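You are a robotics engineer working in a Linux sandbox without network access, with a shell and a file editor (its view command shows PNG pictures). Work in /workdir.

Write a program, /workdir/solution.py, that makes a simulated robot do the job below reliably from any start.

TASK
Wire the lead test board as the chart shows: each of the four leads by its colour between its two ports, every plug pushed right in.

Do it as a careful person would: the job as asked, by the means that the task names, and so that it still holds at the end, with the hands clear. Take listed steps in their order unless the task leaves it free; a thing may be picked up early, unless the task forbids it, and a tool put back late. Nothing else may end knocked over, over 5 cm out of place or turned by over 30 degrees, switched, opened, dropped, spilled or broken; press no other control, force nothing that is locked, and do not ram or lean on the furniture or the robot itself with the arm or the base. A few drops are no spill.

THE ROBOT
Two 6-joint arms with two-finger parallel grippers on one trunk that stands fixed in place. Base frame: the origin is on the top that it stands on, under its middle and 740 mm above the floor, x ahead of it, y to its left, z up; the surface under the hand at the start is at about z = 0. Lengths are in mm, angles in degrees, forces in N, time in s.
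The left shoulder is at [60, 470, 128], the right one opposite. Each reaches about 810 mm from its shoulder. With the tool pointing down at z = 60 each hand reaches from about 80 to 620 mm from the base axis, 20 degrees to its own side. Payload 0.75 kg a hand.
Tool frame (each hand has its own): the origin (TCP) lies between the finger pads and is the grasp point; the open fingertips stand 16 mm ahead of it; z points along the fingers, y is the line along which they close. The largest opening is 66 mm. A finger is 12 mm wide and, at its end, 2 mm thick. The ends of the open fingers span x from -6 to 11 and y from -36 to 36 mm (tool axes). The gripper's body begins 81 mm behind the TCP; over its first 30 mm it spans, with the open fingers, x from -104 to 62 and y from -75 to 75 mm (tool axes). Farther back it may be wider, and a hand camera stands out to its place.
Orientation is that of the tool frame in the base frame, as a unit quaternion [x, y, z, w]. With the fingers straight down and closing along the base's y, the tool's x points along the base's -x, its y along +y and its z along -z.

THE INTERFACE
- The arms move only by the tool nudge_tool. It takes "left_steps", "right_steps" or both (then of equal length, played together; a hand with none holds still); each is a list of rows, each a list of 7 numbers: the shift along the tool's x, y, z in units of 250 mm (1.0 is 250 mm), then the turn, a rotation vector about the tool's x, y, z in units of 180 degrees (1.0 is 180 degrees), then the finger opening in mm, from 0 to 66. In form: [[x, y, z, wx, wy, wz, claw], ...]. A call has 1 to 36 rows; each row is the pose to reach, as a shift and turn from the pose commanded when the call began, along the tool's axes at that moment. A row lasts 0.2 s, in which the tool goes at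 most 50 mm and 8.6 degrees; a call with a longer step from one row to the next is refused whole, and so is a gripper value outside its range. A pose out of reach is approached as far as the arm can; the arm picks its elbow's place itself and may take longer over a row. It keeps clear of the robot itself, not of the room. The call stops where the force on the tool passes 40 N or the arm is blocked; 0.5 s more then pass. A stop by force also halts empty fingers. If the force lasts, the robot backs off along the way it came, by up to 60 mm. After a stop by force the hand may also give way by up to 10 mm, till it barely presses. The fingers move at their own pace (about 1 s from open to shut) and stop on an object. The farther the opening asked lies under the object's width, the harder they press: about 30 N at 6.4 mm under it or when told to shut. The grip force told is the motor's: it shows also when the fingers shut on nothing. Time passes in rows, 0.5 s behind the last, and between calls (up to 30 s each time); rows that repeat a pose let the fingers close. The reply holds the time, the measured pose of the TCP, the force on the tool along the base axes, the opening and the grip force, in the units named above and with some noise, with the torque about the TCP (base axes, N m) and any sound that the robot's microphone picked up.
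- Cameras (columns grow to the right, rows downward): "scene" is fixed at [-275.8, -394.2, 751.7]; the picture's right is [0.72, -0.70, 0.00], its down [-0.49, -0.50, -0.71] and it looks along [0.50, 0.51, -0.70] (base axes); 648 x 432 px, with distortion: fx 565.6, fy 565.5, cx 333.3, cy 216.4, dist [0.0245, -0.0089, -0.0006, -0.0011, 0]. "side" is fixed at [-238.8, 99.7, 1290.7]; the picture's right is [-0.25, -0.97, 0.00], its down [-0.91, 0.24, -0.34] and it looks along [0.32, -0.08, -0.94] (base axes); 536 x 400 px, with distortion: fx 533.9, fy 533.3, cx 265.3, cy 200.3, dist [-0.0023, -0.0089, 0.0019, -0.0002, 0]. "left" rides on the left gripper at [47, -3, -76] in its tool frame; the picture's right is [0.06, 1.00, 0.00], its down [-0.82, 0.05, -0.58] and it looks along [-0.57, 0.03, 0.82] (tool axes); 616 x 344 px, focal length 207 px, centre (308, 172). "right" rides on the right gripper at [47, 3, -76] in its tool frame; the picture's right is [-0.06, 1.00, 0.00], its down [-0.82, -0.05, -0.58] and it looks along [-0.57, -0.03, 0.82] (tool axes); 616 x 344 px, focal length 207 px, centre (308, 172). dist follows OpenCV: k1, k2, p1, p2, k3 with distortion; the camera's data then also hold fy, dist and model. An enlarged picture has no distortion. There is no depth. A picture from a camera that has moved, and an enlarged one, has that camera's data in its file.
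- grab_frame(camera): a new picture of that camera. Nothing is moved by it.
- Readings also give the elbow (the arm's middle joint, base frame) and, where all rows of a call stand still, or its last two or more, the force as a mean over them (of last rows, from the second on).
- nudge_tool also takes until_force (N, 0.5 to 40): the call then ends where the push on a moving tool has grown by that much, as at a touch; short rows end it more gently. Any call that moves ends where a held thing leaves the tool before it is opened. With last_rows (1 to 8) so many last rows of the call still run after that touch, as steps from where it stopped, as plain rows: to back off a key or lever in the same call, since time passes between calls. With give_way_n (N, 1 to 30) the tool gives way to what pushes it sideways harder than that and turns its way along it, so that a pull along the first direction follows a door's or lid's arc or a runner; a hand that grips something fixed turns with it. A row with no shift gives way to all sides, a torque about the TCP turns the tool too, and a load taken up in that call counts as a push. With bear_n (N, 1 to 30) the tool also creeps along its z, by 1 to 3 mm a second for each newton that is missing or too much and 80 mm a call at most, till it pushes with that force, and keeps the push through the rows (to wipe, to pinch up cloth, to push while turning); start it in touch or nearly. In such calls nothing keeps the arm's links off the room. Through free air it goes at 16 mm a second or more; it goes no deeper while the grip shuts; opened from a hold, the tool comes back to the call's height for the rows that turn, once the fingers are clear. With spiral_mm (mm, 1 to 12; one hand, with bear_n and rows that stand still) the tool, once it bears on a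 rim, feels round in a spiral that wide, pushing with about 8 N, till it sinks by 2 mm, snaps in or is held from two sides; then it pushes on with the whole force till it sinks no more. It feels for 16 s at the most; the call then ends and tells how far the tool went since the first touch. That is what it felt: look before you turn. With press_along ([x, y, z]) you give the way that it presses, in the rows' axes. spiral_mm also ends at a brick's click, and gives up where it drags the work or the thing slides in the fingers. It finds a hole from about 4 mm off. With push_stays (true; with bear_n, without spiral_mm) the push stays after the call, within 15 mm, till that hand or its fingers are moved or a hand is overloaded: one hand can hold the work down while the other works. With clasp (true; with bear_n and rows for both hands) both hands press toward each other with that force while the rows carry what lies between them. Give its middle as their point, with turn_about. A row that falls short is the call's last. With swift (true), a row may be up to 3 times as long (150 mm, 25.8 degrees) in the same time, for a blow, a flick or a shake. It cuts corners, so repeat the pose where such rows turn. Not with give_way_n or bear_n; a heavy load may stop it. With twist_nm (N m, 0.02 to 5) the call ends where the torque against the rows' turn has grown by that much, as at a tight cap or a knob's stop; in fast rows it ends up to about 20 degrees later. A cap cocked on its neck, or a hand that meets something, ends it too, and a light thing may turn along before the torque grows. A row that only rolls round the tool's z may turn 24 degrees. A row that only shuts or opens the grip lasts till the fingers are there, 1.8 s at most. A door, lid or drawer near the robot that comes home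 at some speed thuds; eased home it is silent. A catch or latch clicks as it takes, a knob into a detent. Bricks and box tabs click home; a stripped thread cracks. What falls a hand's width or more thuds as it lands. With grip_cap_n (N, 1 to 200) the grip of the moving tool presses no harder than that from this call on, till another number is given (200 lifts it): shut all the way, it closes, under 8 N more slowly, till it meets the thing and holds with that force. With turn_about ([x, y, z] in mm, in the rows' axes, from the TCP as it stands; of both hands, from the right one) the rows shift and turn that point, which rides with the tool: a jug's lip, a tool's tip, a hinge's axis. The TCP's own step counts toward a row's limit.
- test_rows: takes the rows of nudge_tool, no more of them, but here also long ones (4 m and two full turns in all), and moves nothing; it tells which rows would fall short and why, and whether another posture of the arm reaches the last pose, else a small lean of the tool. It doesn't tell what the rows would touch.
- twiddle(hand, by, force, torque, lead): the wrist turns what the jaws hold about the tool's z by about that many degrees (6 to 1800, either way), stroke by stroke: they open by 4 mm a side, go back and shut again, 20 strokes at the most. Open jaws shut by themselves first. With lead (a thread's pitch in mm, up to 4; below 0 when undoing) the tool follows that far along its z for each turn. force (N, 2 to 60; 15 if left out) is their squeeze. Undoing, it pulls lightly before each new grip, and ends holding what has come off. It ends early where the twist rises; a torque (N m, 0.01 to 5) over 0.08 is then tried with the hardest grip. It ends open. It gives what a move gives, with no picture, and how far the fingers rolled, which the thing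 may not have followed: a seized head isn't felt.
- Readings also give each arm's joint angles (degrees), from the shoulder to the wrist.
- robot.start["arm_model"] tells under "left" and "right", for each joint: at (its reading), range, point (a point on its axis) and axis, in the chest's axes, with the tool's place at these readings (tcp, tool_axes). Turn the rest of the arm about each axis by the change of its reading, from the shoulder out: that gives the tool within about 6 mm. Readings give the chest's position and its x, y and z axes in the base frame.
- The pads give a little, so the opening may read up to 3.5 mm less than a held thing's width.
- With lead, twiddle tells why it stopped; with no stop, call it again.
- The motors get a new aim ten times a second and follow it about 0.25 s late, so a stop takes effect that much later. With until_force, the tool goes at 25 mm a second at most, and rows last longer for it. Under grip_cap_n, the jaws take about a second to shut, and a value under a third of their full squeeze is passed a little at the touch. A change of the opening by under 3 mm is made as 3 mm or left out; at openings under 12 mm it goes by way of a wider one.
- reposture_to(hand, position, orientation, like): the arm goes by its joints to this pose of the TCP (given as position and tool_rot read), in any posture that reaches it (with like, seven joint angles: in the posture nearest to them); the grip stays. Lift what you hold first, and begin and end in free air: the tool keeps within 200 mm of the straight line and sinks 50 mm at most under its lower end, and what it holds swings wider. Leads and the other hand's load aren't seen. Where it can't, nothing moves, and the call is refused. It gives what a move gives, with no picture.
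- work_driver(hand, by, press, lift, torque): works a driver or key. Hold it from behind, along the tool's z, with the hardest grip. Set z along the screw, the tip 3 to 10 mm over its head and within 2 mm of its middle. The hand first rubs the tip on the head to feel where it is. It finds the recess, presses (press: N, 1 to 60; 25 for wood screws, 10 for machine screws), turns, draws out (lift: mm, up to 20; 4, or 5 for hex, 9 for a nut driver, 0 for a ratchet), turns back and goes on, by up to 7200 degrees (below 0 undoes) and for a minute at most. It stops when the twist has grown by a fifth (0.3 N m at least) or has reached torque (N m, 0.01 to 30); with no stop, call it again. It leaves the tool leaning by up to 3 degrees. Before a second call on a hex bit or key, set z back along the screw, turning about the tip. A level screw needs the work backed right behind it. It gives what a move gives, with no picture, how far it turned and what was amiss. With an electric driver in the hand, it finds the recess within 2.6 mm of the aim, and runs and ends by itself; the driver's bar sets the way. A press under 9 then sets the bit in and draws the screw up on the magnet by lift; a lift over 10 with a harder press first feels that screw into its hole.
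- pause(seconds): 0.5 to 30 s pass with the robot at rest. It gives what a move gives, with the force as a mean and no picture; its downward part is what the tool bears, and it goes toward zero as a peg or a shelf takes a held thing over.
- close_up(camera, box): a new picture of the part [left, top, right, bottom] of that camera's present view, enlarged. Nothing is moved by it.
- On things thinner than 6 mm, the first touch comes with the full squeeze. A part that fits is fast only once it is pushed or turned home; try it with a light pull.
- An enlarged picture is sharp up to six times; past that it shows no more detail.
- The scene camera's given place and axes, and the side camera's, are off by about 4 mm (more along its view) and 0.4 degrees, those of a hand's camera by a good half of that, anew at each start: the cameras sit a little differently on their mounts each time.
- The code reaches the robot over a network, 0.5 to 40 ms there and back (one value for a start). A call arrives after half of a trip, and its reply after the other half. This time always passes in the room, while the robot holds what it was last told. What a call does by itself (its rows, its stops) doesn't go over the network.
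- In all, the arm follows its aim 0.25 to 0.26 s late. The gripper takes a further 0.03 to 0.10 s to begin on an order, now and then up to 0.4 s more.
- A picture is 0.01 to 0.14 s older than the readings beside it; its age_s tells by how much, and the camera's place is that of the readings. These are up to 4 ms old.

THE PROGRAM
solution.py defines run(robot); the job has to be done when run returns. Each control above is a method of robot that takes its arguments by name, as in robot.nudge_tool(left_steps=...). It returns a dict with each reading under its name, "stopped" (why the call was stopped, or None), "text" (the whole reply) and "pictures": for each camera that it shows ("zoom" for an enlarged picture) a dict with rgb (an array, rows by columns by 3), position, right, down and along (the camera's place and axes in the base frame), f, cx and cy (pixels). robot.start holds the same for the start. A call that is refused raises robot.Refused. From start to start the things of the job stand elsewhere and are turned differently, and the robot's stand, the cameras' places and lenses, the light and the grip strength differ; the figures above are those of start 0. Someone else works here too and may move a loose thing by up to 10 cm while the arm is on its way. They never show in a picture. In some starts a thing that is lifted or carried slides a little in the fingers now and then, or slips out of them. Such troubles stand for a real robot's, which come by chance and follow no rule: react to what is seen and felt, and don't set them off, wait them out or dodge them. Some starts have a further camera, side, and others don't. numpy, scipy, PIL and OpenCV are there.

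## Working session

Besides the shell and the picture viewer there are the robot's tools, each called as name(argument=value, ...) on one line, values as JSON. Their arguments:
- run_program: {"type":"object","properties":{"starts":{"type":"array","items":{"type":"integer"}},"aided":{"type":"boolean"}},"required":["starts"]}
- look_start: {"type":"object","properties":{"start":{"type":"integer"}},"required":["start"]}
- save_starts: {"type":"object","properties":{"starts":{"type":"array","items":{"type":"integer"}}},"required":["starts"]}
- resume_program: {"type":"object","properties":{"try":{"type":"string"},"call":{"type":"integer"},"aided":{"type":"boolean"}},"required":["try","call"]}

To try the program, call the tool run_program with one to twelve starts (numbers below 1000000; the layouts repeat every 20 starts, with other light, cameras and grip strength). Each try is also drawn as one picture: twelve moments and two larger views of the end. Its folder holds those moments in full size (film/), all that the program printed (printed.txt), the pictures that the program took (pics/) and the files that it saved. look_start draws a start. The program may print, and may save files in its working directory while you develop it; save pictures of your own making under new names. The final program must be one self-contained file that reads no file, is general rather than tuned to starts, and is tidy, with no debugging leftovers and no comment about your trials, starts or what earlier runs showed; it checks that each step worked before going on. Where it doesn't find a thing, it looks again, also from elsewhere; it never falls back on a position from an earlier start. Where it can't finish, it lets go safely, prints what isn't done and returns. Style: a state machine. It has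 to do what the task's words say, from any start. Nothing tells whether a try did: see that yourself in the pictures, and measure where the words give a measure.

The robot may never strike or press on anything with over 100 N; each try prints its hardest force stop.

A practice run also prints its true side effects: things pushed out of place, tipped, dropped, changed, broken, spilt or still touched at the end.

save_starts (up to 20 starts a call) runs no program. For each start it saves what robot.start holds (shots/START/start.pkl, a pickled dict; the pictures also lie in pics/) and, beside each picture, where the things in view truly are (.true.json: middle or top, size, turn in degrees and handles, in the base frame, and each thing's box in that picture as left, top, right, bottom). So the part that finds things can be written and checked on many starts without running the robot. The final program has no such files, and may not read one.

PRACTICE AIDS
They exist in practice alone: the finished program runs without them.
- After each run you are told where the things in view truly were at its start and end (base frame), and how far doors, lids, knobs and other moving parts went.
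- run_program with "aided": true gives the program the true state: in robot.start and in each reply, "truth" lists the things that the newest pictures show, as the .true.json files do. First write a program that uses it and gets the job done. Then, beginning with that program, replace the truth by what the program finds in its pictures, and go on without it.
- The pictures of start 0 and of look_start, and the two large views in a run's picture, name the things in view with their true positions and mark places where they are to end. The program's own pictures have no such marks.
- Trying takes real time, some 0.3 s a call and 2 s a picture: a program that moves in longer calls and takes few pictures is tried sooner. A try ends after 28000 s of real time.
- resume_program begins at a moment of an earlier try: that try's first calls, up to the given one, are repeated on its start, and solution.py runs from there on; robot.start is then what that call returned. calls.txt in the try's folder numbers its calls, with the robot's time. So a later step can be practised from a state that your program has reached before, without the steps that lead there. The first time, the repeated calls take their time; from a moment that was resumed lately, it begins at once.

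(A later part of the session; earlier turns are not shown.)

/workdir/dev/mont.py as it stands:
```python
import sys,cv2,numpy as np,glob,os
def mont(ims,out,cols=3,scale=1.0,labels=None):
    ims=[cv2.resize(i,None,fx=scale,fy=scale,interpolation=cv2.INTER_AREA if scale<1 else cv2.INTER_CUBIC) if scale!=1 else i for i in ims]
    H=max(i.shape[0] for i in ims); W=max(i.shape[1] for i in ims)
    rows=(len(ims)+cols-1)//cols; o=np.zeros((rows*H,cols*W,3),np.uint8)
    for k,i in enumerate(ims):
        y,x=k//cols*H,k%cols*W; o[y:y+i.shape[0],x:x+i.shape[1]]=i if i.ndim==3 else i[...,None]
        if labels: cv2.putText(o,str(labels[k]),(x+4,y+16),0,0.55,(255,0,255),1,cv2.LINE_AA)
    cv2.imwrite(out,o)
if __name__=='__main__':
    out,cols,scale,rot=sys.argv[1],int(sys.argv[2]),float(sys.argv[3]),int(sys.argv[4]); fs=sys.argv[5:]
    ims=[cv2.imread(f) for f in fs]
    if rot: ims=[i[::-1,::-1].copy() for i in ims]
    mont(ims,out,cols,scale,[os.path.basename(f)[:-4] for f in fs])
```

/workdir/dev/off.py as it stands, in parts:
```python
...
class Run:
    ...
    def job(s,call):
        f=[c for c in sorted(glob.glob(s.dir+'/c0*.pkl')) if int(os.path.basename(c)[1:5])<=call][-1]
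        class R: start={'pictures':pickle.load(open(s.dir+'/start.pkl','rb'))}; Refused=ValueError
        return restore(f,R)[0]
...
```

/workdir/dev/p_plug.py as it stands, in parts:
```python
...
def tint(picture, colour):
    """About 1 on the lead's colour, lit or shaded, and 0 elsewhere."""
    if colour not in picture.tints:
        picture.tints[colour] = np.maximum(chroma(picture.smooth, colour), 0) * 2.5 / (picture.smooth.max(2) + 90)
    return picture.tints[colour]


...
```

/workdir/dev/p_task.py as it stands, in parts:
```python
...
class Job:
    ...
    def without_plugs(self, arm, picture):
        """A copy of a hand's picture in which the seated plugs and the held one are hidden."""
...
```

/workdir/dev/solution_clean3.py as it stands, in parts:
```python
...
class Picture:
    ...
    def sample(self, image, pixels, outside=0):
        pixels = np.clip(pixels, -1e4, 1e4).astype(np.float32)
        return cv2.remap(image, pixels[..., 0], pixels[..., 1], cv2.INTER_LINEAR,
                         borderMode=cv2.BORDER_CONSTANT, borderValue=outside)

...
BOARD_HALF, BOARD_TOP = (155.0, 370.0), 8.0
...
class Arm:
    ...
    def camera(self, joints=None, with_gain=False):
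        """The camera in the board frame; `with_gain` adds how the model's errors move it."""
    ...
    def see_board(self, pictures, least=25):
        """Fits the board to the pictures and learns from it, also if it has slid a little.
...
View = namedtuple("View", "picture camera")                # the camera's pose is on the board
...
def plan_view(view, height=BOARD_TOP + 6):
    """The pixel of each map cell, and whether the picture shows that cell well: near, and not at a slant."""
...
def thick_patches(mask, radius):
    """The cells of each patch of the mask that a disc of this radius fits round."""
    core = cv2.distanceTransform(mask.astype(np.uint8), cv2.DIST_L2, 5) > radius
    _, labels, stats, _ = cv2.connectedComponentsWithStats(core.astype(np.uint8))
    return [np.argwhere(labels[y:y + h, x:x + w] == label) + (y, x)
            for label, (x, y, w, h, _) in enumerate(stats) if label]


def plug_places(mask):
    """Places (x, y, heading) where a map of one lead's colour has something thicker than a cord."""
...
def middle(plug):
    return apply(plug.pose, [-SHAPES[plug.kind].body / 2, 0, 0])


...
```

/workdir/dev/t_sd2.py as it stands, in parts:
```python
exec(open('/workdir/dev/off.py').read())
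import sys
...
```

```bash
cd /workdir/dev; cat pv.py; ls ../runs | tail -15; python pv.py 037_start702 3 0.8 211 212 213 215 216 235; grep -n "" ../runs/037_start702*/calls.txt | sed -n 195,245p | cut -c1-170
```

```text
import sys,glob,os,cv2
from mont import mont
def picmap(run):
    calls=[int(l.split()[0]) for l in open(run+'/calls.txt') if l.split() and l.split()[0].isdigit() and ('grab_frame' in l or 'close_up' in l)]
    pics=sorted([p for p in glob.glob(run+'/pics/*.png') if not os.path.basename(p).startswith('000_')],key=lambda p:int(os.path.basename(p).split('_')[0]))
    return dict(zip(calls,pics)),len(calls),len(pics)
if __name__=='__main__':
    run=glob.glob('/workdir/runs/'+sys.argv[1]+'*')[0]; cols=int(sys.argv[2]); scale=float(sys.argv[3]); m,a,b=picmap(run)
    if a!=b: print('calls',a,'pics',b)
    ims=[];lab=[]
    for t in sys.argv[4:]:
        if t.isdigit():
            k=min(m,key=lambda c:abs(c-int(t))); ims.append(cv2.imread(m[k])); lab.append(f'{k} '+os.path.basename(m[k]))
        else:
            f=sorted(glob.glob(run+'/'+t+'*'))[0]; ims.append(cv2.imread(f)); lab.append(os.path.basename(f))
    ims=[cv2.resize(i,(616,round(616*i.shape[0]/i.shape[1]))) if i.shape[1]!=616 else i for i in ims]
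    mont(ims,'/workdir/v/a.png',cols,scale,lab)
036_start619
036_start654322
036_start8140
037_start700
037_start702
037_start704
037_start706
037_start718
037_start720
037_start722
037_start724
037_start726
037_start738
037_start740
037_start760
195:195 263.1 s grab_frame
196:196 263.2 s close_up
197:197 264.8 s nudge_tool
198:198 264.8 s close_up
199:199 266.2 s nudge_tool
200:200 268.2 s nudge_tool
201:201 270.1 s nudge_tool
202:202 271.6 s nudge_tool
203:203 271.6 s close_up
204:204 271.7 s grab_frame
205:205 274.3 s nudge_tool
206:206 274.3 s grab_frame
207:207 276.3 s nudge_tool
208:208 278.2 s nudge_tool
209:209 280.2 s nudge_tool
210:210 283.2 s nudge_tool
211:211 286.1 s nudge_tool
212:212 286.2 s grab_frame
213:213 286.3 s close_up
214:214 287.5 s nudge_tool
215:215 287.5 s grab_frame
216:216 287.6 s close_up
217:217 290.7 s nudge_tool
218:218 293.2 s nudge_tool
219:219 293.2 s grab_frame
220:220 293.3 s close_up
221:221 296.2 s nudge_tool
222:222 299.1 s nudge_tool
223:223 299.1 s grab_frame
224:224 299.2 s close_up
225:225 300.5 s nudge_tool
226:226 300.5 s grab_frame
227:227 300.6 s close_up
228:228 303.7 s nudge_tool
229:229 306.2 s nudge_tool
230:230 306.2 s grab_frame
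231:231 306.4 s close_up
232:232 309.3 s nudge_tool
233:233 312.2 s nudge_tool
234:234 312.2 s grab_frame
235:235 312.4 s close_up
236:236 313.7 s nudge_tool
237:237 313.8 s close_up
238:238 315.4 s nudge_tool
239:239 317.5 s nudge_tool
240:240 318.6 s nudge_tool
241:241 320.6 s nudge_tool
242:242 322.1 s nudge_tool
243:243 326.8 s nudge_tool
244:244 326.8 s grab_frame
245:245 328.3 s nudge_tool
```

```bash
cd /workdir/dev; cat p_plan.py; cat p_head.py; cat trace.py
```

```text
# ---------------------------------------------------------------- choosing poses for the hands

Grasp = namedtuple("Grasp", "arm hand width direct")    # direct: the plug can go on to its port in this grip
MAST_RADIUS = 50.0
GRASP_SHIFTS, GRASP_ROOMS = (0, -5, 3), (12, 8, 18)     # along the body, and to spare between the fingers
IMPOSSIBLE = 100


def gap_to_plug(points, radii, plug):
    shape = SHAPES[plug.kind]
    box = (-shape.body, -shape.width / 2, -shape.height / 2), (shape.tip, shape.width / 2, shape.height / 2)
    return gap_to_boxes(apply(inv(plug.pose), points), radii, [box])


def gap_between(first, second):
    return (np.linalg.norm(first[0][:, None] - second[0], axis=-1) - first[1][:, None] - second[1]).min()


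def gap_to_line(point, start, end):
    share = np.clip((point - start) @ (end - start) / max((end - start) @ (end - start), 1), 0, 1)
    return np.linalg.norm(start + share * (end - start) - point)


def lift_needed(hand, opening):
    """How far the hand must rise from this pose to keep clear of the ground."""
    points, radii = hand_balls(hand, opening)
    return max(0.0, (ground(points, 3) + 0.8 + radii - points[:, 2]).max())


def grasp_pose(shape, tilt, roll=0, shift=0, reverse=False):
    """The hand in a plug's frame, with the fingertips nearly down to its underside; angles in degrees."""
    rotation = hand_rotation(0, math.radians(tilt))
    centre = rolled(frame((-shape.body / 2, 0, 0), rot(2, np.pi * reverse)), roll)
    return centre @ frame([shift - 6, 0, 1 - shape.height / 2] - rotation @ FINGERTIP, rotation)


def squared(shape, pose):
    """Where a plug, given in the hand's frame, comes to lie once the fingers have closed on it."""
    along = unit(pose[:3, 0] * [1, 0, 1])
    across = np.array([0, -np.sign(along[0]), 0])
    up = np.cross(along, across)
    twist = math.degrees(math.atan2(up @ pose[:3, 1], across @ pose[:3, 1]))
    centre = apply(pose, [-shape.body / 2, 0, 0]) * [1, 0, 1]
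    square = frame(centre + along * shape.body / 2, np.column_stack([along, across, up]))
    return square if shape.round else rolled(square, (twist + 90 * round(twist / 90)) / 2)


class Layout:
    """What is known of the things on the board, and the choices of pose that follow from it."""

    def __init__(self, arms):
        self.arms = arms
        self.seated = set()                     # ports
        self.lying, self.mistaken = [], []      # plugs, and sightings that a close look didn't bear out
        self.cords = {colour: np.zeros(PLAN[0].shape, bool) for colour in COLOURS}

    def forget(self, plug):
        self.lying = [other for other in self.lying if other.colour != plug.colour or apart(other, plug) > 12]

    def add(self, plug):
        """Takes in a sighting, unless a much better one or a mistaken one is known from that place."""
        known, mistaken = ([other.merit for other in plugs if other.colour == plug.colour and apart(other, plug) < 12]
                           for plugs in (self.lying, self.mistaken))
        if plug.merit > max([0.35, *(merit - 0.15 for merit in known), *(merit + 0.1 for merit in mistaken)]):
            self.forget(plug)
            self.lying.append(plug)

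    def cover(self, pose, xs, ys):
        """The share of a grid of places round a plug on which a cord or a plug was seen."""
        cells = cells_of(apply(pose, [[x, y, 0] for x in xs for y in ys]))
        return np.any([cords[cells] for cords in self.cords.values()], axis=0).mean()

    def room_for(self, colour):
        """A map of the distance to the nearest lead of another colour on the board."""
        taken = np.any([self.cords[other] for other in COLOURS if other != colour], axis=0)
        taken &= ground(np.dstack(PLAN), -5) > 0
        return cv2.distanceTransform((~taken).astype(np.uint8), cv2.DIST_L2, 5)

    def strain(self, arm, hand, opening, without=None):
        """How awkward this pose of a hand is: 0 if easy, IMPOSSIBLE or more if out of reach or blocked."""
        points, radii = hand_balls(hand, opening)
        plugs = [((28, port.y - 9, PORT_Z - 7), (FACE_X, port.y + 9, PORT_Z + 7)) for port in self.seated - {without}]
        mast = np.linalg.norm(apply(arm.board_in_base(), points)[:, :2], axis=1) - radii - MAST_RADIUS
        room = min(gap_to_boxes(points, radii, FIXTURES + plugs), mast.min())
        margin = arm.margin(arm.joints_for(hand, arm.hand))
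        return min(max(0, 20 - margin), 40) ** 2 / 40 + 0.8 * max(0, 7 - room) + IMPOSSIBLE * (margin < 1 or room < 2)

    def strain_at_port(self, arm, port, in_hand):
        return self.strain(arm, seat(port) @ inv(in_hand), SHAPES[port.kind].width)

    def choose_grasp(self, plug, port, misses=0, detour=7):
        """The easiest grasp of a lying plug. `detour` is the cost of having to set it down again."""
        shape, base, best, least = SHAPES[plug.kind], upright(plug.pose), None, IMPOSSIBLE
        near = [other for other in self.lying if 12 < apart(other, plug) < 60 and other.merit > 0.6]
        for arm, reverse, shift, tilt, roll in itertools.product(
                self.arms, (False, True), GRASP_SHIFTS, (20, 14, 26, 6, 36, -4), (0, 7, -7, 14, -14, 23, -23)):
            twist = 0 if shape.round else roll_of(plug.pose) - (-roll if reverse else roll)
            askew, width = abs((twist + 45) % 90 - 45), girth(shape, twist)
            cost = 10 * reverse + 0.4 * abs(shift - GRASP_SHIFTS[misses % 3]) + 0.15 * abs(tilt - 20)
            cost += 0.15 * abs(roll) + 0.45 * askew
            if cost >= least:
                continue
            hand, opening = base @ grasp_pose(shape, tilt, roll, shift, reverse), width + GRASP_ROOMS[misses % 3]
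            lift = lift_needed(hand, opening)
            hand = hand @ frame((0, 0, lift / hand[2, 2]))
            cost += 0.3 * lift ** 2 + max(self.strain(arm, lifted(hand, height), opening) for height in (0, 60))
            sides = [side * (width / 2 + gap) for side in (1, -1) for gap in (3, 5, 7)]
            cost += 20 * self.cover(upright(hand @ frame(FINGERTIP)), np.arange(-11, 2, 2), sides)
            cost += sum(2 * max(0, 3 - gap_to_plug(*hand_balls(hand, opening), other)) for other in near)
            onward = IMPOSSIBLE
            if not reverse and abs(twist) < 7.5 and lift < 3.5:
                onward = self.strain_at_port(arm, port, squared(shape, inv(hand) @ plug.pose)) + 0.4 * askew
            if cost + min(onward, detour) < least:
                best, least = Grasp(arm, hand, width, onward < detour), cost + min(onward, detour)
        return best

    def choose_set_down(self, arm, plug, in_hand, port):
        """A free place for the held plug from which a hand can take it on to its port."""
        shape, usual = SHAPES[plug.kind], grasp_pose(SHAPES[plug.kind], 20)
        taker = min(self.arms, key=lambda taker: self.strain_at_port(taker, port, inv(usual)))
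        room, axis = self.room_for(plug.colour), line_points((-shape.body - 20, 0, 0), (shape.tip + 8, 0, 0), 10)
        here, behind = middle(plug)[:2], apply(plug.pose, [-100, 0, 0])[:2]
        plugs = [(middle(other)[:2], apply(other.pose, [-150, 0, 0])[:2]) for other in self.lying if other.merit > 0.6]
        best, least = None, IMPOSSIBLE
        for roll, x, y, yaw in itertools.product(
                (0, 20, -20, 45, -45), range(-120, 1, 20), range(-125, 126, 25), np.radians(range(-90, 91, 15))):
            turn = wrap(yaw - heading(plug.pose))
            cost = 0.5 * abs(roll) + 2 * abs(turn) + 0.01 * np.linalg.norm(here - (x, y))
            if cost >= least:
                continue
            pose = lying_pose(shape, x, y, yaw, roll)
            rear = apply(pose, [-70, 0, 0])[:2]
            for other, tail in plugs:
                cord = min(gap_to_line(other, rear, pose[:2, 3]), gap_to_line(other, rear, behind))
                cost += max(0, 60 - np.linalg.norm(other - (x, y))) + 0.2 * max(0, 30 - cord)
                cost += 0.02 * max(0, 40 - gap_to_line(np.array([x, y]), other, tail)) ** 2
            cost += 0.012 * max(0, 50 - room[cells_of(apply(pose, axis))].min()) ** 2
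            if cost < least:
                lift = lift_needed(pose @ inv(in_hand), arm.width + 10)
                pose = lifted(pose, lift)
                cost += 0.1 * lift ** 2 + self.strain(arm, pose @ inv(in_hand), arm.width + 14)
            if cost < least:
                sprung = [lying_pose(shape, x, y, yaw - share * np.clip(turn, -1, 1)) for share in (0, 0.4)]
                cost += min(max(self.strain(taker, place @ usual, shape.width + 14) for place in sprung), 40)
            if cost < least:
                best, least = pose, cost
        return best

    def choose_hold(self, arm, port, working):
        """A place on top of a housing for the closed fingertips, near the port but clear of the working hand."""
        best, least = None, IMPOSSIBLE
        for device, share, yaw, tilt in itertools.product(
                DEVICES, (-1, -0.5, 0, 0.5, 1), (0, 20, 40, 55), (20, 30, 40)):
            y, pad = device.y + share * (device.width / 2 - 22), 2 * (device.name == "PHONE DOCK")
            tip = hand_pose(FACE_X + 23, y, device.top + 1.5 + pad, -arm.sign * yaw, tilt)
            hand, aside = tip @ frame(-FINGERTIP), arm.sign * (y - port.y)
            cost = 0.04 * aside + 0.02 * abs(yaw - 40) + 0.05 * tilt
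            if aside > 165 and cost < least:
                cost += max(self.strain(arm, lifted(hand, height), 0) for height in (10, 35))
                gap = min(gap_between(hand_balls(frame(way) @ hand, 0), working) for way in ((0, 0, 0), (-70, 0, 35)))
                cost += 0.2 * max(0, 50 - gap) + IMPOSSIBLE * (gap < 20)
                if cost < least:
                    best, least = tip, cost
        return best


"""Wires the lead test board as its chart shows.

The board, the plugs and the fingers are measured by fitting their outlines to pictures. One hand
holds the board down while the other pushes a plug home. A plug that its hand can't bring to the
port is set down within the other hand's reach. The class Job at the end is the state machine.
"""
import copy
import itertools
import math
from collections import Counter, namedtuple
from enum import Enum

import cv2
import numpy as np
from scipy.linalg import expm
from scipy.spatial.transform import Rotation

PIXEL_SHIFT = -0.5      # pixel centres lie at half numbers in the cameras' data




def _wrap(cls,name,after):
    f=getattr(cls,name)
    def g(self,*a,**k):
        t=_tm.time(); r=f(self,*a,**k); after(self,r,*a,**k); return r
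    setattr(cls,name,g)
def _pl(p):
    x,y,z=middle(p); pitch,roll=np.degrees(np.arcsin(p.pose[2,0])),roll_of(p.pose)
    return f'{p.colour} {p.kind} ({x:.0f},{y:.0f},{z:.0f}) {np.degrees(heading(p.pose)):.0f}'+(f' p{pitch:.0f} r{roll:.0f}' if abs(pitch)+abs(roll)>1 else '')+f' m{p.merit:.2f}'
def _flat(x):
    if isinstance(x,Arm): return ('@arm',x.side)
    if isinstance(x,Port): return ('@port',x.name)
    if isinstance(x,Plug): return ('@plug',*x)
    if isinstance(x,Grasp): return ('@grasp',x.arm.side,*x[1:])
    if isinstance(x,Counter): return ('@counter',[(_flat(k),v) for k,v in x.items()])
    if isinstance(x,dict): return ('@dict',[(_flat(k),_flat(v)) for k,v in x.items()])
    if isinstance(x,np.ndarray) and x.dtype==bool: return ('@bits',np.packbits(x),x.shape)
    if type(x) in(list,tuple,set): return ('@'+type(x).__name__,[_flat(v) for v in x])
    return x
def _unflat(x,arms):
    if type(x) is not tuple: return x
    k=x[0]; u=lambda v:_unflat(v,arms)
    if k=='@arm': return arms[x[1]]
    if k=='@port': return [p for p in PORTS if p.name==x[1]][0]
    if k=='@plug': return Plug(*(x[1:]+(0.8,))[:4])
    if k=='@grasp': return Grasp(arms[x[1]],*(x[2:]+(0,0,0))[:len(Grasp._fields)-1])
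    if k=='@counter': return Counter({u(a):b for a,b in x[1]})
    if k=='@dict': return {u(a):u(b) for a,b in x[1]}
    if k=='@bits': return np.unpackbits(x[1])[:np.prod(x[2])].reshape(x[2]).astype(bool)
    return {'@list':list,'@tuple':tuple,'@set':set}[k](u(v) for v in x[1])
def _checkpoint(j,state):
    f=lambda o,skip:{k:_flat(v) for k,v in o.__dict__.items() if k not in skip}
    rep={k:v for k,v in j.rig.reply.items() if k not in('pictures','truth')}
    d=dict(state=state.name,job=f(j,('robot','rig','layout')),rig=f(j.rig,('robot','reply')),reply=rep,layout=f(j.layout,()),arms={a.side:f(a,('rig',)) for a in j.rig.arms})
    import gzip; _pk.dump(d,gzip.open(f'c{_N[0]:04d}_{state.name}.pkl','wb',1))
def restore(path,robot):
    import gzip; d=_pk.load(gzip.open(path)); arms={s:Arm.__new__(Arm) for s in('left','right')}
    j=Job(robot); j.rig=Rig.__new__(Rig); j.layout=Layout.__new__(Layout); j.rig.robot=robot; j.rig.reply=d['reply']
    for o,k in((j,d['job']),(j.rig,d['rig']),(j.layout,d['layout']),*[(arms[s],d['arms'][s]) for s in arms]):
        o.__dict__.update({a:_unflat(b,arms) for a,b in k.items()})
    for a in arms.values(): a.rig=j.rig
    return j,State[d['state']]
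def _hp(h): return f'{h[:3,3].round(0)} z{h[:3,2]}'
def _state(name):
    def after(j,r):
        x=''
        if name in('survey',): x=[_pl(p) for p in j.layout.lying]
        if name=='choose' and r.name=='SURVEY': x=j.port.name
        if name in('choose','approach') and r.name in('APPROACH','GRASP'): x=f'{j.port.name} {_pl(j.plug)} {j.plan.arm.side} direct={j.plan.direct} {_hp(j.plan.hand)}'
        if name=='grasp': x=f'w {j.arm.width} grip {j.rig.reply[j.arm.side+"_grip_force"]}'
        if name=='hold_board' and j.holder: x=f'{j.holder.where(j.holder.hand@frame(FINGERTIP))[:3,3]} F {j.holder.force}'
        if name=='read_chart': x=list(j.chart.values())
        if name=='set_down' and j.layout.lying: x=_pl(j.layout.lying[-1])
        L(f'== {name} -> {r.name}',x,f't={j.rig.reply["time_s"] if j.rig else 0}')
        if r.name in('CHOOSE','SET_DOWN','AIM','INSPECT') and j.rig: _checkpoint(j,r)
        if _N[0]>LIMIT: L('CALL LIMIT'); raise SystemExit
    _wrap(Job,name,after)
LIMIT=700
for _s in State:
    if _s is not State.DONE: _state(_s.name.lower())
_wrap(Job,'push_with',lambda j,r,F: L('    push',F,j.tip(),j.arm.force,j.holder and j.holder.force[2]))
def _nom(j): return inv(grasp_pose(j.shape,20))
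_wrap(Job,'see_held',lambda j,r,p: (L('    held',r,sd(inv(j.arm.hand@_nom(j))@j.held),_LAST[-2].merit,_LAST[-1].merit,_LAST[-2].surprise),show('held',draw(_LAST[-2]))))
_wrap(Job,'see_ports',lambda j,r,a,ps,*k: ([L('    port',p.name,T is not None and sd(T),_LAST[-1].merit) for p,T in r.items()],show('port',draw(_LAST[-1]))))
_wrap(Arm,'see_board',lambda a,r,ps: r or (L('    board',a.side,r),r is False and show('noboard',ps[0].rgb[...,::-1])))
_wrap(Arm,'move',lambda a,r,g,p,*x,**k: r or L('    move short',a.side,a.where(p)[:3,3]-g[-1][:3,3]))
_wrap(Arm,'lower',lambda a,r,g: L('    lower',r,a.where(a.hand)[:3,3]-g[:3,3]))
_wrap(Rig,'loosen',lambda a,r,sh,*k: sh>2 and _N[0]>2 and L('    loosen',sh,k))
_LAST=[]; _fp=fit_plug
def fit_plug(*a):
    f=_fp(*a); _LAST.append(f); del _LAST[:-2]; return f
_mp=measure_plug
def measure_plug(views,plug,*a):
    r=_mp(views,plug,*a); L('    measured',_pl(r)); f=_fp(views[-1:],r.colour,SHAPES[r.kind],r.pose,spread(.01,.001)); show('seen',draw(f)); return r
_press=Arm.press
def _p2(a,g,p,F):
    r=_press(a,g,p,F)
    if F[0]==3: L('    touch',_J[0].tip())
    return r
Arm.press=_p2; _J=[]
def run(robot):
    try:
        if globals().get('RESUME'):
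            j,st=restore(RESUME,Spy(robot)); _N[0]=int(RESUME.split('/')[-1][1:5]); _J.append(j)
            robot.start['pictures']={**_pk.load(open(RESUME.rsplit('/',1)[0]+'/start.pkl','rb'))}
        else: j,st=Job(Spy(robot)),State.FIND_BOARD; _J.append(j)
        _pk.dump(robot.start['pictures'],open('start.pkl','wb'))
        j.run(st)
    except SystemExit: print('call limit')
    L('cpu',_tm.process_time(),dict((k[0]+' '+getattr(k[1],'name',''),v) for k,v in j.tries.items() if v>dict(stroke=6,approach=3).get(k[0],1)))
```

View /workdir/v/a.png

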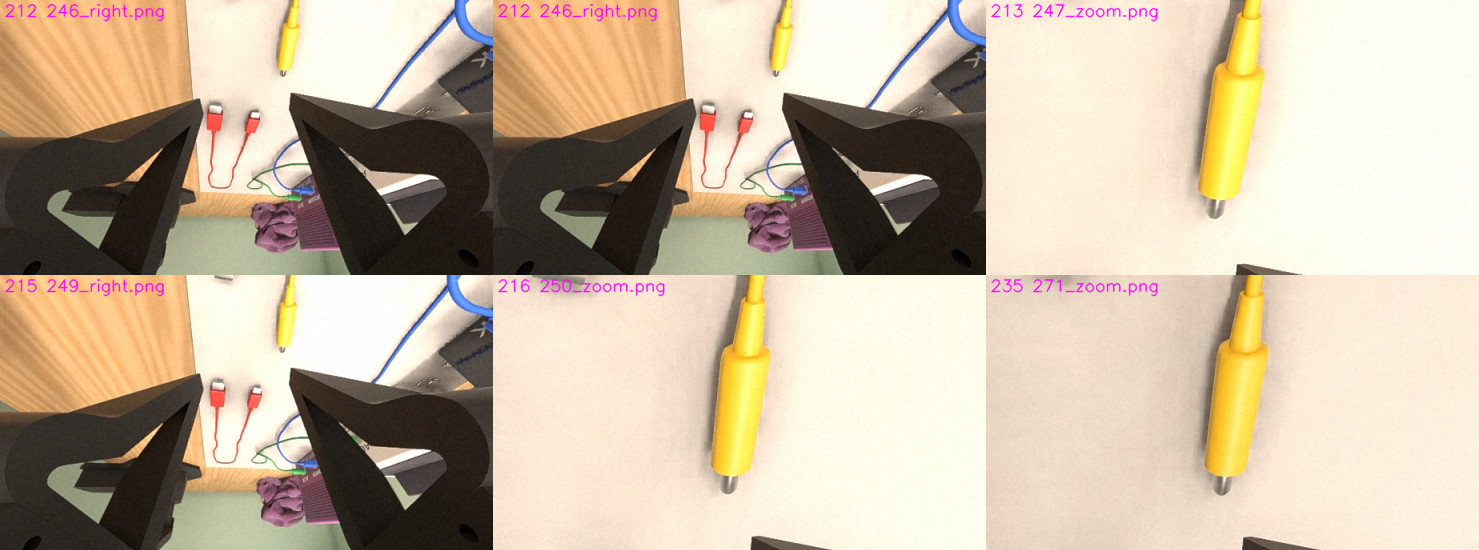

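```bash
cd /workdir/runs/037_start702; grep -n "==" log.txt | awk -F: '$1>0' | grep -n "" | sed -n 1,200p | grep -E "^\S*:.* (19[5-9]|2[0-4][0-9])\b" | head -40 | cut -c1-260; ls | head -60
```

```text
c0029_CHOOSE.pkl
c0046_AIM.pkl
c0064_CHOOSE.pkl
c0080_AIM.pkl
c0098_CHOOSE.pkl
c0108_SET_DOWN.pkl
c0115_CHOOSE.pkl
c0133_AIM.pkl
c0151_CHOOSE.pkl
c0157_CHOOSE.pkl
c0173_AIM.pkl
c0193_CHOOSE.pkl
c0202_SET_DOWN.pkl
c0209_CHOOSE.pkl
c0213_CHOOSE.pkl
c0216_CHOOSE.pkl
c0220_CHOOSE.pkl
c0224_CHOOSE.pkl
c0227_CHOOSE.pkl
c0231_CHOOSE.pkl
c0249_AIM.pkl
c0267_CHOOSE.pkl
c0287_AIM.pkl
c0305_CHOOSE.pkl
c0315_SET_DOWN.pkl
c0322_CHOOSE.pkl
c0333_SET_DOWN.pkl
c0340_CHOOSE.pkl
c0359_AIM.pkl
c0390_CHOOSE.pkl
c0395_CHOOSE.pkl
c0411_AIM.pkl
c0432_CHOOSE.pkl
c0432_INSPECT.pkl
calls.txt
d0034_seen.jpg
d0048_held.jpg
d0064_port.jpg
d0069_seen.jpg
d0082_held.jpg
d0098_port.jpg
d0104_seen.jpg
d0109_held.jpg
d0121_seen.jpg
d0135_held.jpg
d0151_port.jpg
d0157_seen.jpg
d0162_seen.jpg
d0175_held.jpg
d0193_port.jpg
d0198_seen.jpg
d0203_held.jpg
d0237_seen.jpg
d0251_held.jpg
d0267_port.jpg
d0273_seen.jpg
d0289_held.jpg
d0305_port.jpg
d0311_seen.jpg
d0316_held.jpg
```

```bash
cd /workdir/dev; cat off.py; grep -n "def tint" -A14 p_*.py; grep -n "SHAPES" -B1 -A8 p_plug.py | head -40; sed -n 1,60p p_fit.py
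```

```text
# offline access to a run: job state from checkpoints, pictures by call number
exec(open('/workdir/dev/dl.py').read())
import glob,gzip,pickle as _pk
from pv import picmap
_t=open('/workdir/dev/trace.py').read(); exec(_t[_t.index('def _flat'):_t.index('def _state(name)')])
_t=open('/workdir/dev/dbg.py').read(); exec(_t[_t.index('def sd'):_t.index('class Spy')]); exec(_t[_t.index('def draw'):_t.index('def show')])
class Run:
    def __init__(s,name):
        s.dir=glob.glob('/workdir/runs/'+name+'*')[0]; s.map=picmap(s.dir)[0]
    def data(s,call):
        f=s.map[call]; d=json.load(open(f[:-4]+'.json')); d['rgb']=cv2.imread(f)[...,::-1].copy(); return d
    def job(s,call):
        f=[c for c in sorted(glob.glob(s.dir+'/c0*.pkl')) if int(os.path.basename(c)[1:5])<=call][-1]
        class R: start={'pictures':pickle.load(open(s.dir+'/start.pkl','rb'))}; Refused=ValueError
        return restore(f,R)[0]
    def pic(s,j,side,wide,width,*others):
        """sets the arm at the wide picture's place; gives the pictures"""
        arm=j.rig.arms[side=='right']; ps=[Picture(s.data(c)) for c in (wide,*others)]
        arm.joints=arm.solve(ps[0].pose@inv(arm.mount)); arm.width=width
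        for p in ps: arm.mask_fingers(p)
        return arm,ps
p_plug.py:40:def tint(picture, colour):
p_plug.py-41-    """About 1 on the lead's colour, lit or shaded, and 0 elsewhere."""
p_plug.py-42-    if colour not in picture.tints:
p_plug.py-43-        picture.tints[colour] = np.maximum(chroma(picture.smooth, colour), 0) * 2.5 / (picture.smooth.max(2) + 90)
p_plug.py-44-    return picture.tints[colour]
p_plug.py-45-
p_plug.py-46-
p_plug.py-47-def cone_outline(rear, front, radii, eye, gap, slack, rims=(False, False)):
p_plug.py-48-    """The silhouette of a cone along x; `rims` asks for the arcs at its rear and front."""
p_plug.py-49-    bearing, distance = math.atan2(eye[2], eye[1]), math.hypot(eye[1], eye[2])
p_plug.py-50-    slope = (radii[1] - radii[0]) / (front - rear)
p_plug.py-51-    graze = math.acos(np.clip((radii[0] + slope * (eye[0] - rear)) / distance, -1, 1))
p_plug.py-52-    parts = []
p_plug.py-53-    for angle in (bearing + graze, bearing - graze):
p_plug.py-54-        out = np.array([0, math.cos(angle), math.sin(angle)])
4-Shape = namedtuple("Shape", "width height body tip tip_width round")
5:SHAPES = {"wide": Shape(17.0, 10.0, 30.0, 9.0, 12.0, False),
6-          "narrow": Shape(14.0, 10.0, 26.0, 6.0, 8.4, False),
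7-          "barrel": Shape(12.0, 12.0, 30.0, 10.0, 5.5, True),
8-          "jack": Shape(12.0, 12.0, 28.0, 14.0, 3.5, True)}
9-SLEEVE_LENGTH, SLEEVE_RADII, EDGE_RADIUS, ROUND_REAR = 10.0, (3.4, 2.4), 1.6, 0.8
10-COLOURS = ("red", "yellow", "blue", "green")
11-
12-
13-def girth(shape, roll):
# ---------------------------------------------------------------- pictures and outline fitting

STEP, BRIGHT, DARK, LINE = range(4)     # any colour step, brighter inside, darker inside, thin dark line


class Picture:
    """A camera picture with its lens; `hidden` marks the pixels that are not to be used."""

    def __init__(self, data):
        self.rgb = np.asarray(data["rgb"])
        self.height, self.width = self.rgb.shape[:2]
        self.focal = np.array([data["f"], data.get("fy") or data["f"]], float)
        self.centre = np.array([data["cx"], data["cy"]], float) + PIXEL_SHIFT
        self.dist = data.get("dist")
        axes = np.column_stack([data["right"], data["down"], data["along"]])
        self.pose = frame(data["position"], Rotation.from_matrix(axes).as_matrix())
        self.hidden = np.zeros((self.height, self.width), np.uint8)
        self.smooth = cv2.GaussianBlur(self.rgb.astype(np.float32), (0, 0), 0.7)
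        self.log, self.tints = np.log(self.smooth + 25), {}

    def project(self, points):
        flat = points[..., :2] / np.maximum(points[..., 2:], 1e-3)
        if self.dist is not None:
            k1, k2, p1, p2 = self.dist[:4]
            x, y = np.clip(flat[..., 0], -1.2, 1.2), np.clip(flat[..., 1], -1.2, 1.2)
            rr = x * x + y * y
            flat = flat + np.stack([x * rr * (k1 + k2 * rr) + 2 * p1 * x * y + p2 * (rr + 2 * x * x),
                                    y * rr * (k1 + k2 * rr) + 2 * p2 * x * y + p1 * (rr + 2 * y * y)], -1)
        return flat * self.focal + self.centre

    def sample(self, image, pixels, outside=0):
        pixels = np.clip(pixels, -1e4, 1e4).astype(np.float32)
        return cv2.remap(image, pixels[..., 0], pixels[..., 1], cv2.INTER_LINEAR,
                         borderMode=cv2.BORDER_CONSTANT, borderValue=outside)

    def shows(self, pixels):
        return self.sample(self.hidden, pixels, outside=255) == 0


class Outline:
    """Points on visible edges, with the way along the edge, the way outward, its kind and its slack in mm."""

    def __init__(self, parts):
        parts = [p for p in parts if len(p[0])] or [(np.zeros((0, 3)), [0, 0, 1], [0, 0, 1], STEP, 1)]
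        self.point, self.along, self.out = (
            np.vstack([np.broadcast_to(p[i], p[0].shape) for p in parts]).astype(float) for i in range(3))
        self.kind, self.slack = (np.concatenate([np.full(len(p[0]), p[i]) for p in parts]) for i in (3, 4))

    def keep(self, mask):
        self.__dict__ = {name: value[mask] for name, value in self.__dict__.items()}
        return self

    def join(self, other):
        self.__dict__ = {name: np.concatenate([value, other.__dict__[name]]) for name, value in self.__dict__.items()}
        return self


def line_points(start, end, count):
    share = (np.arange(count)[:, None] + 0.5) / count
    return np.asarray(start, float) * (1 - share) + np.asarray(end, float) * share
```

```bash
cd /workdir/dev; sed -n 28,46p p_plug.py; cat > t_702.py <<'EOF'
exec(open('/workdir/dev/off.py').read())
R=Run('037_start702')
ims=[]
for ck,wide,z in ((209,212,213),(213,215,216),(220,223,224),(224,226,227),(231,234,235)):
    j=R.job(ck); arm,ps=R.pic(j,'right',wide,50,z)
    arm.see_board([j.without_plugs(arm,ps[0])])
    pic=ps[1]; view=View(j.without_plugs(arm,pic),arm.camera())
    pl=[p for p in j.layout.lying if p.colour=='yellow' and p.kind=='barrel']
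    print(ck,[(middle(p).round(1),round(p.merit,2)) for p in pl])
    pixels,shown=plan_view(view,BOARD_TOP+6)
    level=pic.sample(tint(pic,'yellow'),pixels)*shown
    t=tint(pic,'yellow'); print('  tint max',t.max(), 'pct',np.percentile(t[t>0.5],[5,25,50,75]), 'bg',np.median(t))
    for th in (0.9,0.8,0.7,0.6):
        print('  ',th,[np.round(p,1) for p in plug_places(level>th)],[len(c) for c in thick_patches(level>th,3.8)])
    ims.append(cv2.applyColorMap(np.clip(t*170,0,255).astype(np.uint8),cv2.COLORMAP_JET))
    ims.append(((t>0.9)*255).astype(np.uint8)[...,None].repeat(3,2))
from mont import mont
mont([cv2.resize(i,(616,344)) for i in ims[:6]],'/workdir/v/a.png',2,0.8,['']*6)
EOF
python t_702.py
```

```text
    return (math.degrees(math.atan2(pose[2, 1], pose[2, 2])) + 90) % 180 - 90


def chroma(rgb, colour):
    """How far each pixel leans toward one lead colour, in grey levels."""
    r, g, b = (rgb[..., i].astype(np.float32) for i in range(3))
    return {"red": lambda: r - np.maximum(g, b) - np.maximum(g - b, b - g),
            "yellow": lambda: np.minimum(r, 1.25 * g) - b - np.maximum(g - r, 0),
            "blue": lambda: b - np.maximum(r, g) - 0.5 * np.maximum(r - g, 0),
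            "green": lambda: g - np.maximum(r, b) - 0.5 * np.maximum(b - r - 30, 0)}[colour]()


def tint(picture, colour):
    """About 1 on the lead's colour, lit or shaded, and 0 elsewhere."""
    if colour not in picture.tints:
        picture.tints[colour] = np.maximum(chroma(picture.smooth, colour), 0) * 2.5 / (picture.smooth.max(2) + 90)
    return picture.tints[colour]


209 [(array([-80. ,  25. ,  14.4]), 0.7)]
  tint max 1.5914555 pct [0.76 1.01 1.2  1.37] bg 0.22732273
   0.9 [] []
   0.8 [array([-84. ,  35.1,   1.6]), array([-79.8,  17.6,   1.8])] [40, 76]
   0.7 [array([-81.4,  24.9,   1.8])] [161]
   0.6 [array([-81.6,  25.5,   1.8])] [173]
213 [(array([-81.1,  25.4,  14. ]), np.float64(0.98))]
  tint max 1.5679468 pct [0.74 1.03 1.22 1.37] bg 0.28005892
   0.9 [] [2]
   0.8 [array([-82. ,  25.4,   1.8])] [155]
   0.7 [array([-82. ,  25.3,   1.8])] [164]
   0.6 [array([-82. ,  25.2,   1.8])] [168]
220 [(array([-81. ,  25.1,  14. ]), np.float64(0.94))]
  tint max 1.5955586 pct [0.75 1.   1.19 1.37] bg 0.20939031
   0.9 [] []
   0.8 [array([-80.3,  16.2,   1.9])] [10, 1, 60]
   0.7 [array([-82.2,  24.9,   1.8])] [161]
   0.6 [array([-82.3,  25.1,   1.8])] [169]
224 [(array([-81.2,  25.3,  14. ]), np.float64(0.96))]
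  tint max 1.586824 pct [0.75 1.01 1.2  1.37] bg 0.21834886
   0.9 [] []
   0.8 [array([-80.4,  15.7,   1.9])] [13, 1, 54]
   0.7 [array([-82.4,  24.9,   1.8])] [161]
   0.6 [array([-82.6,  25.6,   1.8])] [171]
231 [(array([-81.4,  25. ,  14. ]), np.float64(0.93))]
  tint max 1.5233679 pct [0.75 1.08 1.27 1.38] bg 0.2896128
   0.9 [array([-84.9,  35.4,   1.7]), array([-80.8,  18.2,   1.8])] [40, 77]
   0.8 [array([-82.3,  24.8,   1.8])] [156]
   0.7 [array([-82.3,  24.8,   1.8])] [162]
   0.6 [array([-82.6,  25.5,   1.8])] [174]
```

```bash
cd /workdir/runs; grep -E "== (choose|approach|survey|grasp|set_down)|measured|cpu" 037_start722/log.txt | cut -c1-150 | awk '{print}' | sed -n 1,70p; echo; for d in 033_* 037_*; do n=$(awk '/measured/{m=1} /== approach -> CHOOSE/{if(!m)c++} /== /{m=0} END{print c+0}' $d/log.txt); echo -n "$d:$n "; done
```

```text
[29] == survey -> CHOOSE ['yellow wide (-131,71,13) -90 m1.00', 'yellow barrel (-87,71,14) -90 m1.00', 'blue wide (-34,71,13) -90 m1.02', 'blue narrow
[29] == choose -> APPROACH SPEAKER AUX green jack (10,-69,14) 90 m1.00 right direct=True [ 10. -73.  27.] z[ 0.    0.34 -0.94] t=35.1
[34]     measured green jack (10,-69,14) 90 m0.89
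[34] == approach -> GRASP SPEAKER AUX green jack (10,-69,14) 90 m0.89 right direct=True [ 10. -73.  27.] z[ 0.    0.34 -0.94] t=41.1
[38] == grasp -> CARRY w 10.5 grip 32.8 t=48.3
[63] == choose -> APPROACH PHONE DOCK AUDIO green jack (-34,-69,14) 90 m1.02 right direct=True [-34. -73.  27.] z[ 0.    0.34 -0.94] t=83.3
[68]     measured green jack (-34,-71,14) 90 m0.90
[68] == approach -> GRASP PHONE DOCK AUDIO green jack (-34,-71,14) 90 m0.90 right direct=True [-34. -74.  27.] z[ 0.    0.34 -0.94] t=88.5
[73] == grasp -> CARRY w 10.5 grip 32.7 t=96.3
[100] == choose -> APPROACH SPEAKER POWER blue narrow (10,69,13) -90 m0.98 left direct=False [ 8. 68. 27.] z[ 0.12 -0.1  -0.99] t=132.1
[106]     measured blue narrow (10,68,13) -90 m0.85
[106] == approach -> GRASP SPEAKER POWER blue narrow (10,68,13) -90 m0.85 left direct=False [ 9. 68. 27.] z[ 0.12 -0.1  -0.99] t=139.8
[110] == grasp -> SET_DOWN w 12.9 grip 32.8 t=147.1
[117] == set_down -> CHOOSE blue narrow (-20,0,13) -90 m0.70 t=155.9
[117] == choose -> APPROACH SPEAKER POWER blue narrow (-20,0,13) -90 m0.70 right direct=True [-20.   4.  27.] z[ 0.   -0.34 -0.94] t=155.9
[123]     measured blue narrow (-19,0,13) -88 m0.86
[123] == approach -> GRASP SPEAKER POWER blue narrow (-19,0,13) -88 m0.86 right direct=True [-19.   4.  27.] z[ 0.01 -0.34 -0.94] t=164.7
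[128] == grasp -> CARRY w 12.9 grip 33.0 t=173.0
[161] == choose -> APPROACH POWER PACK OUT B blue wide (-34,71,13) -90 m1.02 left direct=True [-34.  75.  27.] z[ 0.   -0.34 -0.94] t=217.9
[167]     measured blue wide (-48,61,13) -77 m0.91
[167] == approach -> CHOOSE  t=224.7
[167] == choose -> APPROACH POWER PACK OUT B blue wide (-48,61,13) -77 m0.91 left direct=True [-48.  65.  27.] z[ 0.08 -0.33 -0.94] t=224.7
[172]     measured blue wide (-47,63,13) -77 m0.92
[172] == approach -> GRASP POWER PACK OUT B blue wide (-47,63,13) -77 m0.92 left direct=True [-48.  67.  27.] z[ 0.07 -0.33 -0.94] t=227.9
[176] == grasp -> CARRY w 15.9 grip 33.1 t=234.8
[202] == choose -> APPROACH PHONE DOCK POWER yellow barrel (-87,71,14) -90 m1.00 left direct=False [-87.  75.  27.] z[ 0.   -0.34 -0.94] t=267.7
[207]     measured yellow barrel (-87,69,14) -90 m0.81
[207] == approach -> GRASP PHONE DOCK POWER yellow barrel (-87,69,14) -90 m0.81 left direct=False [-87.  73.  27.] z[ 0.   -0.34 -0.94] t=272.7
[211] == grasp -> SET_DOWN w 10.5 grip 32.8 t=280.0
[218] == set_down -> CHOOSE yellow barrel (-60,25,14) -75 m0.70 t=288.5
[218] == choose -> APPROACH PHONE DOCK POWER yellow barrel (-60,25,14) -75 m0.70 right direct=True [-61.  29.  27.] z[ 0.09 -0.33 -0.94] t=288.5
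[224]     measured yellow barrel (-60,26,14) 105 m0.61
[224] == approach -> CHOOSE  t=295.9
[224] == choose -> APPROACH PHONE DOCK POWER yellow barrel (-60,26,14) 105 m0.61 right direct=True [-59.  23.  27.] z[-0.09  0.33 -0.94] t=295.9
[228] == approach -> CHOOSE  t=309.5
[228] == choose -> APPROACH PHONE DOCK POWER yellow barrel (-59,27,14) -76 m0.96 right direct=True [-60.  30.  27.] z[ 0.08 -0.33 -0.94] t=309.5
[234]     measured yellow barrel (-60,26,14) -75 m0.95
[234] == approach -> GRASP PHONE DOCK POWER yellow barrel (-60,26,14) -75 m0.95 right direct=True [-60.  30.  27.] z[ 0.09 -0.33 -0.94] t=322.1
[238] == grasp -> CARRY w 10.5 grip 33.0 t=329.0
[263] == choose -> APPROACH METER OUT yellow wide (-131,71,13) -90 m1.00 left direct=True [-131.   75.   27.] z[ 0.   -0.34 -0.94] t=360.8
[269]     measured yellow wide (-135,69,13) -76 m0.97
[269] == approach -> GRASP METER OUT yellow wide (-135,69,13) -76 m0.97 left direct=True [-135.   71.   27.] z[ 0.06 -0.23 -0.97] t=368.4
[273] == grasp -> CARRY w 15.9 grip 33.0 t=376.7
[303] == choose -> APPROACH POWER PACK OUT A red wide (-130,-71,13) 90 m1.01 right direct=False [-130.  -73.   27.] z[-0.    0.24 -0.97] t=415.7
[309]     measured red wide (-131,-70,13) 90 m0.88
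[309] == approach -> GRASP POWER PACK OUT A red wide (-131,-70,13) 90 m0.88 right direct=False [-131.  -71.   27.] z[ 0.    0.24 -0.97] t=422.8
[313] == grasp -> SET_DOWN w 15.9 grip 33.6 t=430.1
[320] == set_down -> CHOOSE red wide (-100,50,13) 75 m0.70 t=440.1
[320] == choose -> APPROACH METER IN red narrow (-86,-68,13) 90 m0.98 right direct=False [-86. -72.  27.] z[ 0.    0.34 -0.94] t=440.1
[325]     measured red narrow (-85,-65,13) 98 m0.84
[325] == approach -> GRASP METER IN red narrow (-85,-65,13) 98 m0.84 right direct=False [-84. -68.  27.] z[-0.05  0.34 -0.94] t=443.6
[329] == grasp -> SET_DOWN w 12.9 grip 32.6 t=451.2
[336] == set_down -> CHOOSE red narrow (-120,125,13) 60 m0.70 t=461.4
[336] == choose -> APPROACH METER IN red narrow (-120,125,13) 60 m0.70 left direct=True [-122.  122.   27.] z[ 0.17  0.3  -0.94] t=461.4
[342]     measured red narrow (-119,123,13) 68 m0.93
[342] == approach -> GRASP METER IN red narrow (-119,123,13) 68 m0.93 left direct=True [-121.  119.   27.] z[ 0.13  0.32 -0.94] t=469.1
[347] == grasp -> CARRY w 12.9 grip 33.2 t=478.0
[374] == choose -> APPROACH POWER PACK OUT A red wide (-100,50,13) 75 m0.70 left direct=True [-101.   46.   27.] z[ 0.09  0.33 -0.94] t=515.2
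[379]     measured red wide (-101,71,14) -22 p0 r44 m0.82
[379] == approach -> CHOOSE  t=520.1
[379] == choose -> APPROACH POWER PACK OUT A red wide (-101,71,14) -22 p0 r44 m0.82 left direct=False [-102.   70.   29.] z[ 0.36 -0.02 -0.93] t=520.1
[384]     measured red wide (-100,72,13) 158 m0.66
[384] == approach -> CHOOSE  t=527.0
[384] == choose -> APPROACH POWER PACK OUT A red wide (-100,72,13) 158 m0.66 left direct=True [-92.  69.  27.] z[-0.32  0.13 -0.94] t=527.0
[389]     measured red wide (-101,72,13) -22 m0.74
[389] == approach -> CHOOSE  t=536.6
[389] == choose -> APPROACH POWER PACK OUT A red wide (-101,72,13) -22 m0.74 left direct=True [-102.   72.   27.] z[ 0.32 -0.13 -0.94] t=536.6
[394]     measured red wide (-99,71,13) -22 m0.81
[394] == approach -> GRASP POWER PACK OUT A red wide (-99,71,13) -22 m0.81 left direct=True [-107.   74.   27.] z[ 0.32 -0.13 -0.94] t=545.4
[399] == grasp -> CARRY w 15.9 grip 32.8 t=554.0

033_start500:1 033_start502:1 033_start503:0 033_start504:1 033_start506:1 033_start509:0 033_start511:0 033_start512:0 033_start513:0 033_start517:0 033_start519:0 033_start520:1 037_start700:1 037_start702:4 037_start704:0 037_start706:0 037_start718:1 037_start720:0 037_start722:1 037_start724:0 037_start726:0 037_start738:1 037_start740:0 037_start760:0 
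```

```bash
cd /workdir/runs; for d in 033_* 037_*; do awk -v d=$d '/== choose -> APPROACH/{c=$0; m=0} /measured/{m=1} /== approach -> CHOOSE/{if(!m){print d, substr(c,1,90); f=1; next}} /== choose -> (APPROACH|SURVEY)/{if(f){print "      next", substr($0,1,90); f=0}}' $d/log.txt; done; echo; grep -h "measured" 033_*/log.txt 037_*/log.txt | awk '{m=substr($NF,2); k=$3" "$4; n[k]++; s[k]+=m; if(m<0.75) lo[k]++} END{for(k in n) print k,n[k],s[k]/n[k],lo[k]+0}'
```

```text
033_start500 [362] == choose -> APPROACH METER IN red narrow (-120,-50,13) 15 m0.70 left direct=True [-
      next [365] == choose -> APPROACH METER IN red narrow (-100,4,13) -55 m0.81 left direct=True [-1
033_start502 [356] == choose -> APPROACH METER IN red narrow (-120,125,13) 60 m0.70 left direct=True [-
      next [359] == choose -> APPROACH METER IN red narrow (-112,160,13) 121 m1.03 right direct=False
033_start504 [391] == choose -> APPROACH METER IN red narrow (-122,118,13) 74 m0.99 left direct=True [-
      next [394] == choose -> APPROACH METER IN red narrow (-118,153,13) 125 m0.66 right direct=False
033_start506 [360] == choose -> APPROACH METER IN red narrow (-120,0,13) 0 m0.70 left direct=True [-124
      next [363] == choose -> APPROACH METER IN red narrow (-83,13,13) 92 m1.01 right direct=False [-
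033_start520 [405] == choose -> APPROACH METER IN red narrow (-120,-50,13) 15 m0.70 left direct=True [-
      next [408] == choose -> APPROACH METER IN red narrow (-105,1,13) -61 m0.84 left direct=True [-1
037_start700 [362] == choose -> APPROACH POWER PACK OUT A red wide (-80,0,13) 45 m0.70 left direct=True
      next [365] == choose -> APPROACH POWER PACK OUT A red wide (-75,28,13) -76 m0.96 left direct=Tr
037_start702 [209] == choose -> APPROACH PHONE DOCK POWER yellow barrel (-80,25,14) -75 m0.70 right dir
      next [213] == choose -> APPROACH PHONE DOCK POWER yellow barrel (-81,25,14) -77 m0.98 right dir
037_start702 [213] == choose -> APPROACH PHONE DOCK POWER yellow barrel (-81,25,14) -77 m0.98 right dir
      next [216] == choose -> SURVEY PHONE DOCK POWER t=287.5
037_start702 [220] == choose -> APPROACH PHONE DOCK POWER yellow barrel (-81,25,14) -76 m0.94 right dir
      next [224] == choose -> APPROACH PHONE DOCK POWER yellow barrel (-81,25,14) -77 m0.96 right dir
037_start702 [224] == choose -> APPROACH PHONE DOCK POWER yellow barrel (-81,25,14) -77 m0.96 right dir
      next [227] == choose -> SURVEY PHONE DOCK POWER t=300.5
037_start718 [427] == choose -> APPROACH POWER PACK OUT A red wide (-100,25,13) 75 m0.70 left direct=Tr
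      next [430] == choose -> APPROACH POWER PACK OUT A red wide (-105,52,13) 1 m0.95 left direct=Tru
037_start722 [224] == choose -> APPROACH PHONE DOCK POWER yellow barrel (-60,26,14) 105 m0.61 right dir
      next [228] == choose -> APPROACH PHONE DOCK POWER yellow barrel (-59,27,14) -76 m0.96 right dir
037_start738 [349] == choose -> APPROACH POWER PACK OUT A red wide (-100,25,13) 75 m0.70 left direct=Tr
      next [352] == choose -> APPROACH POWER PACK OUT A red wide (-105,55,13) -0 m1.03 left direct=Tr

red wide 60 0.902667 2
green jack 48 0.909167 0
red narrow 52 0.903269 1
blue wide 47 0.897447 0
stopped in 1 0 0
blue narrow 54 0.906111 0
yellow barrel 32 0.901875 1
yellow wide 24 0.925 0
```

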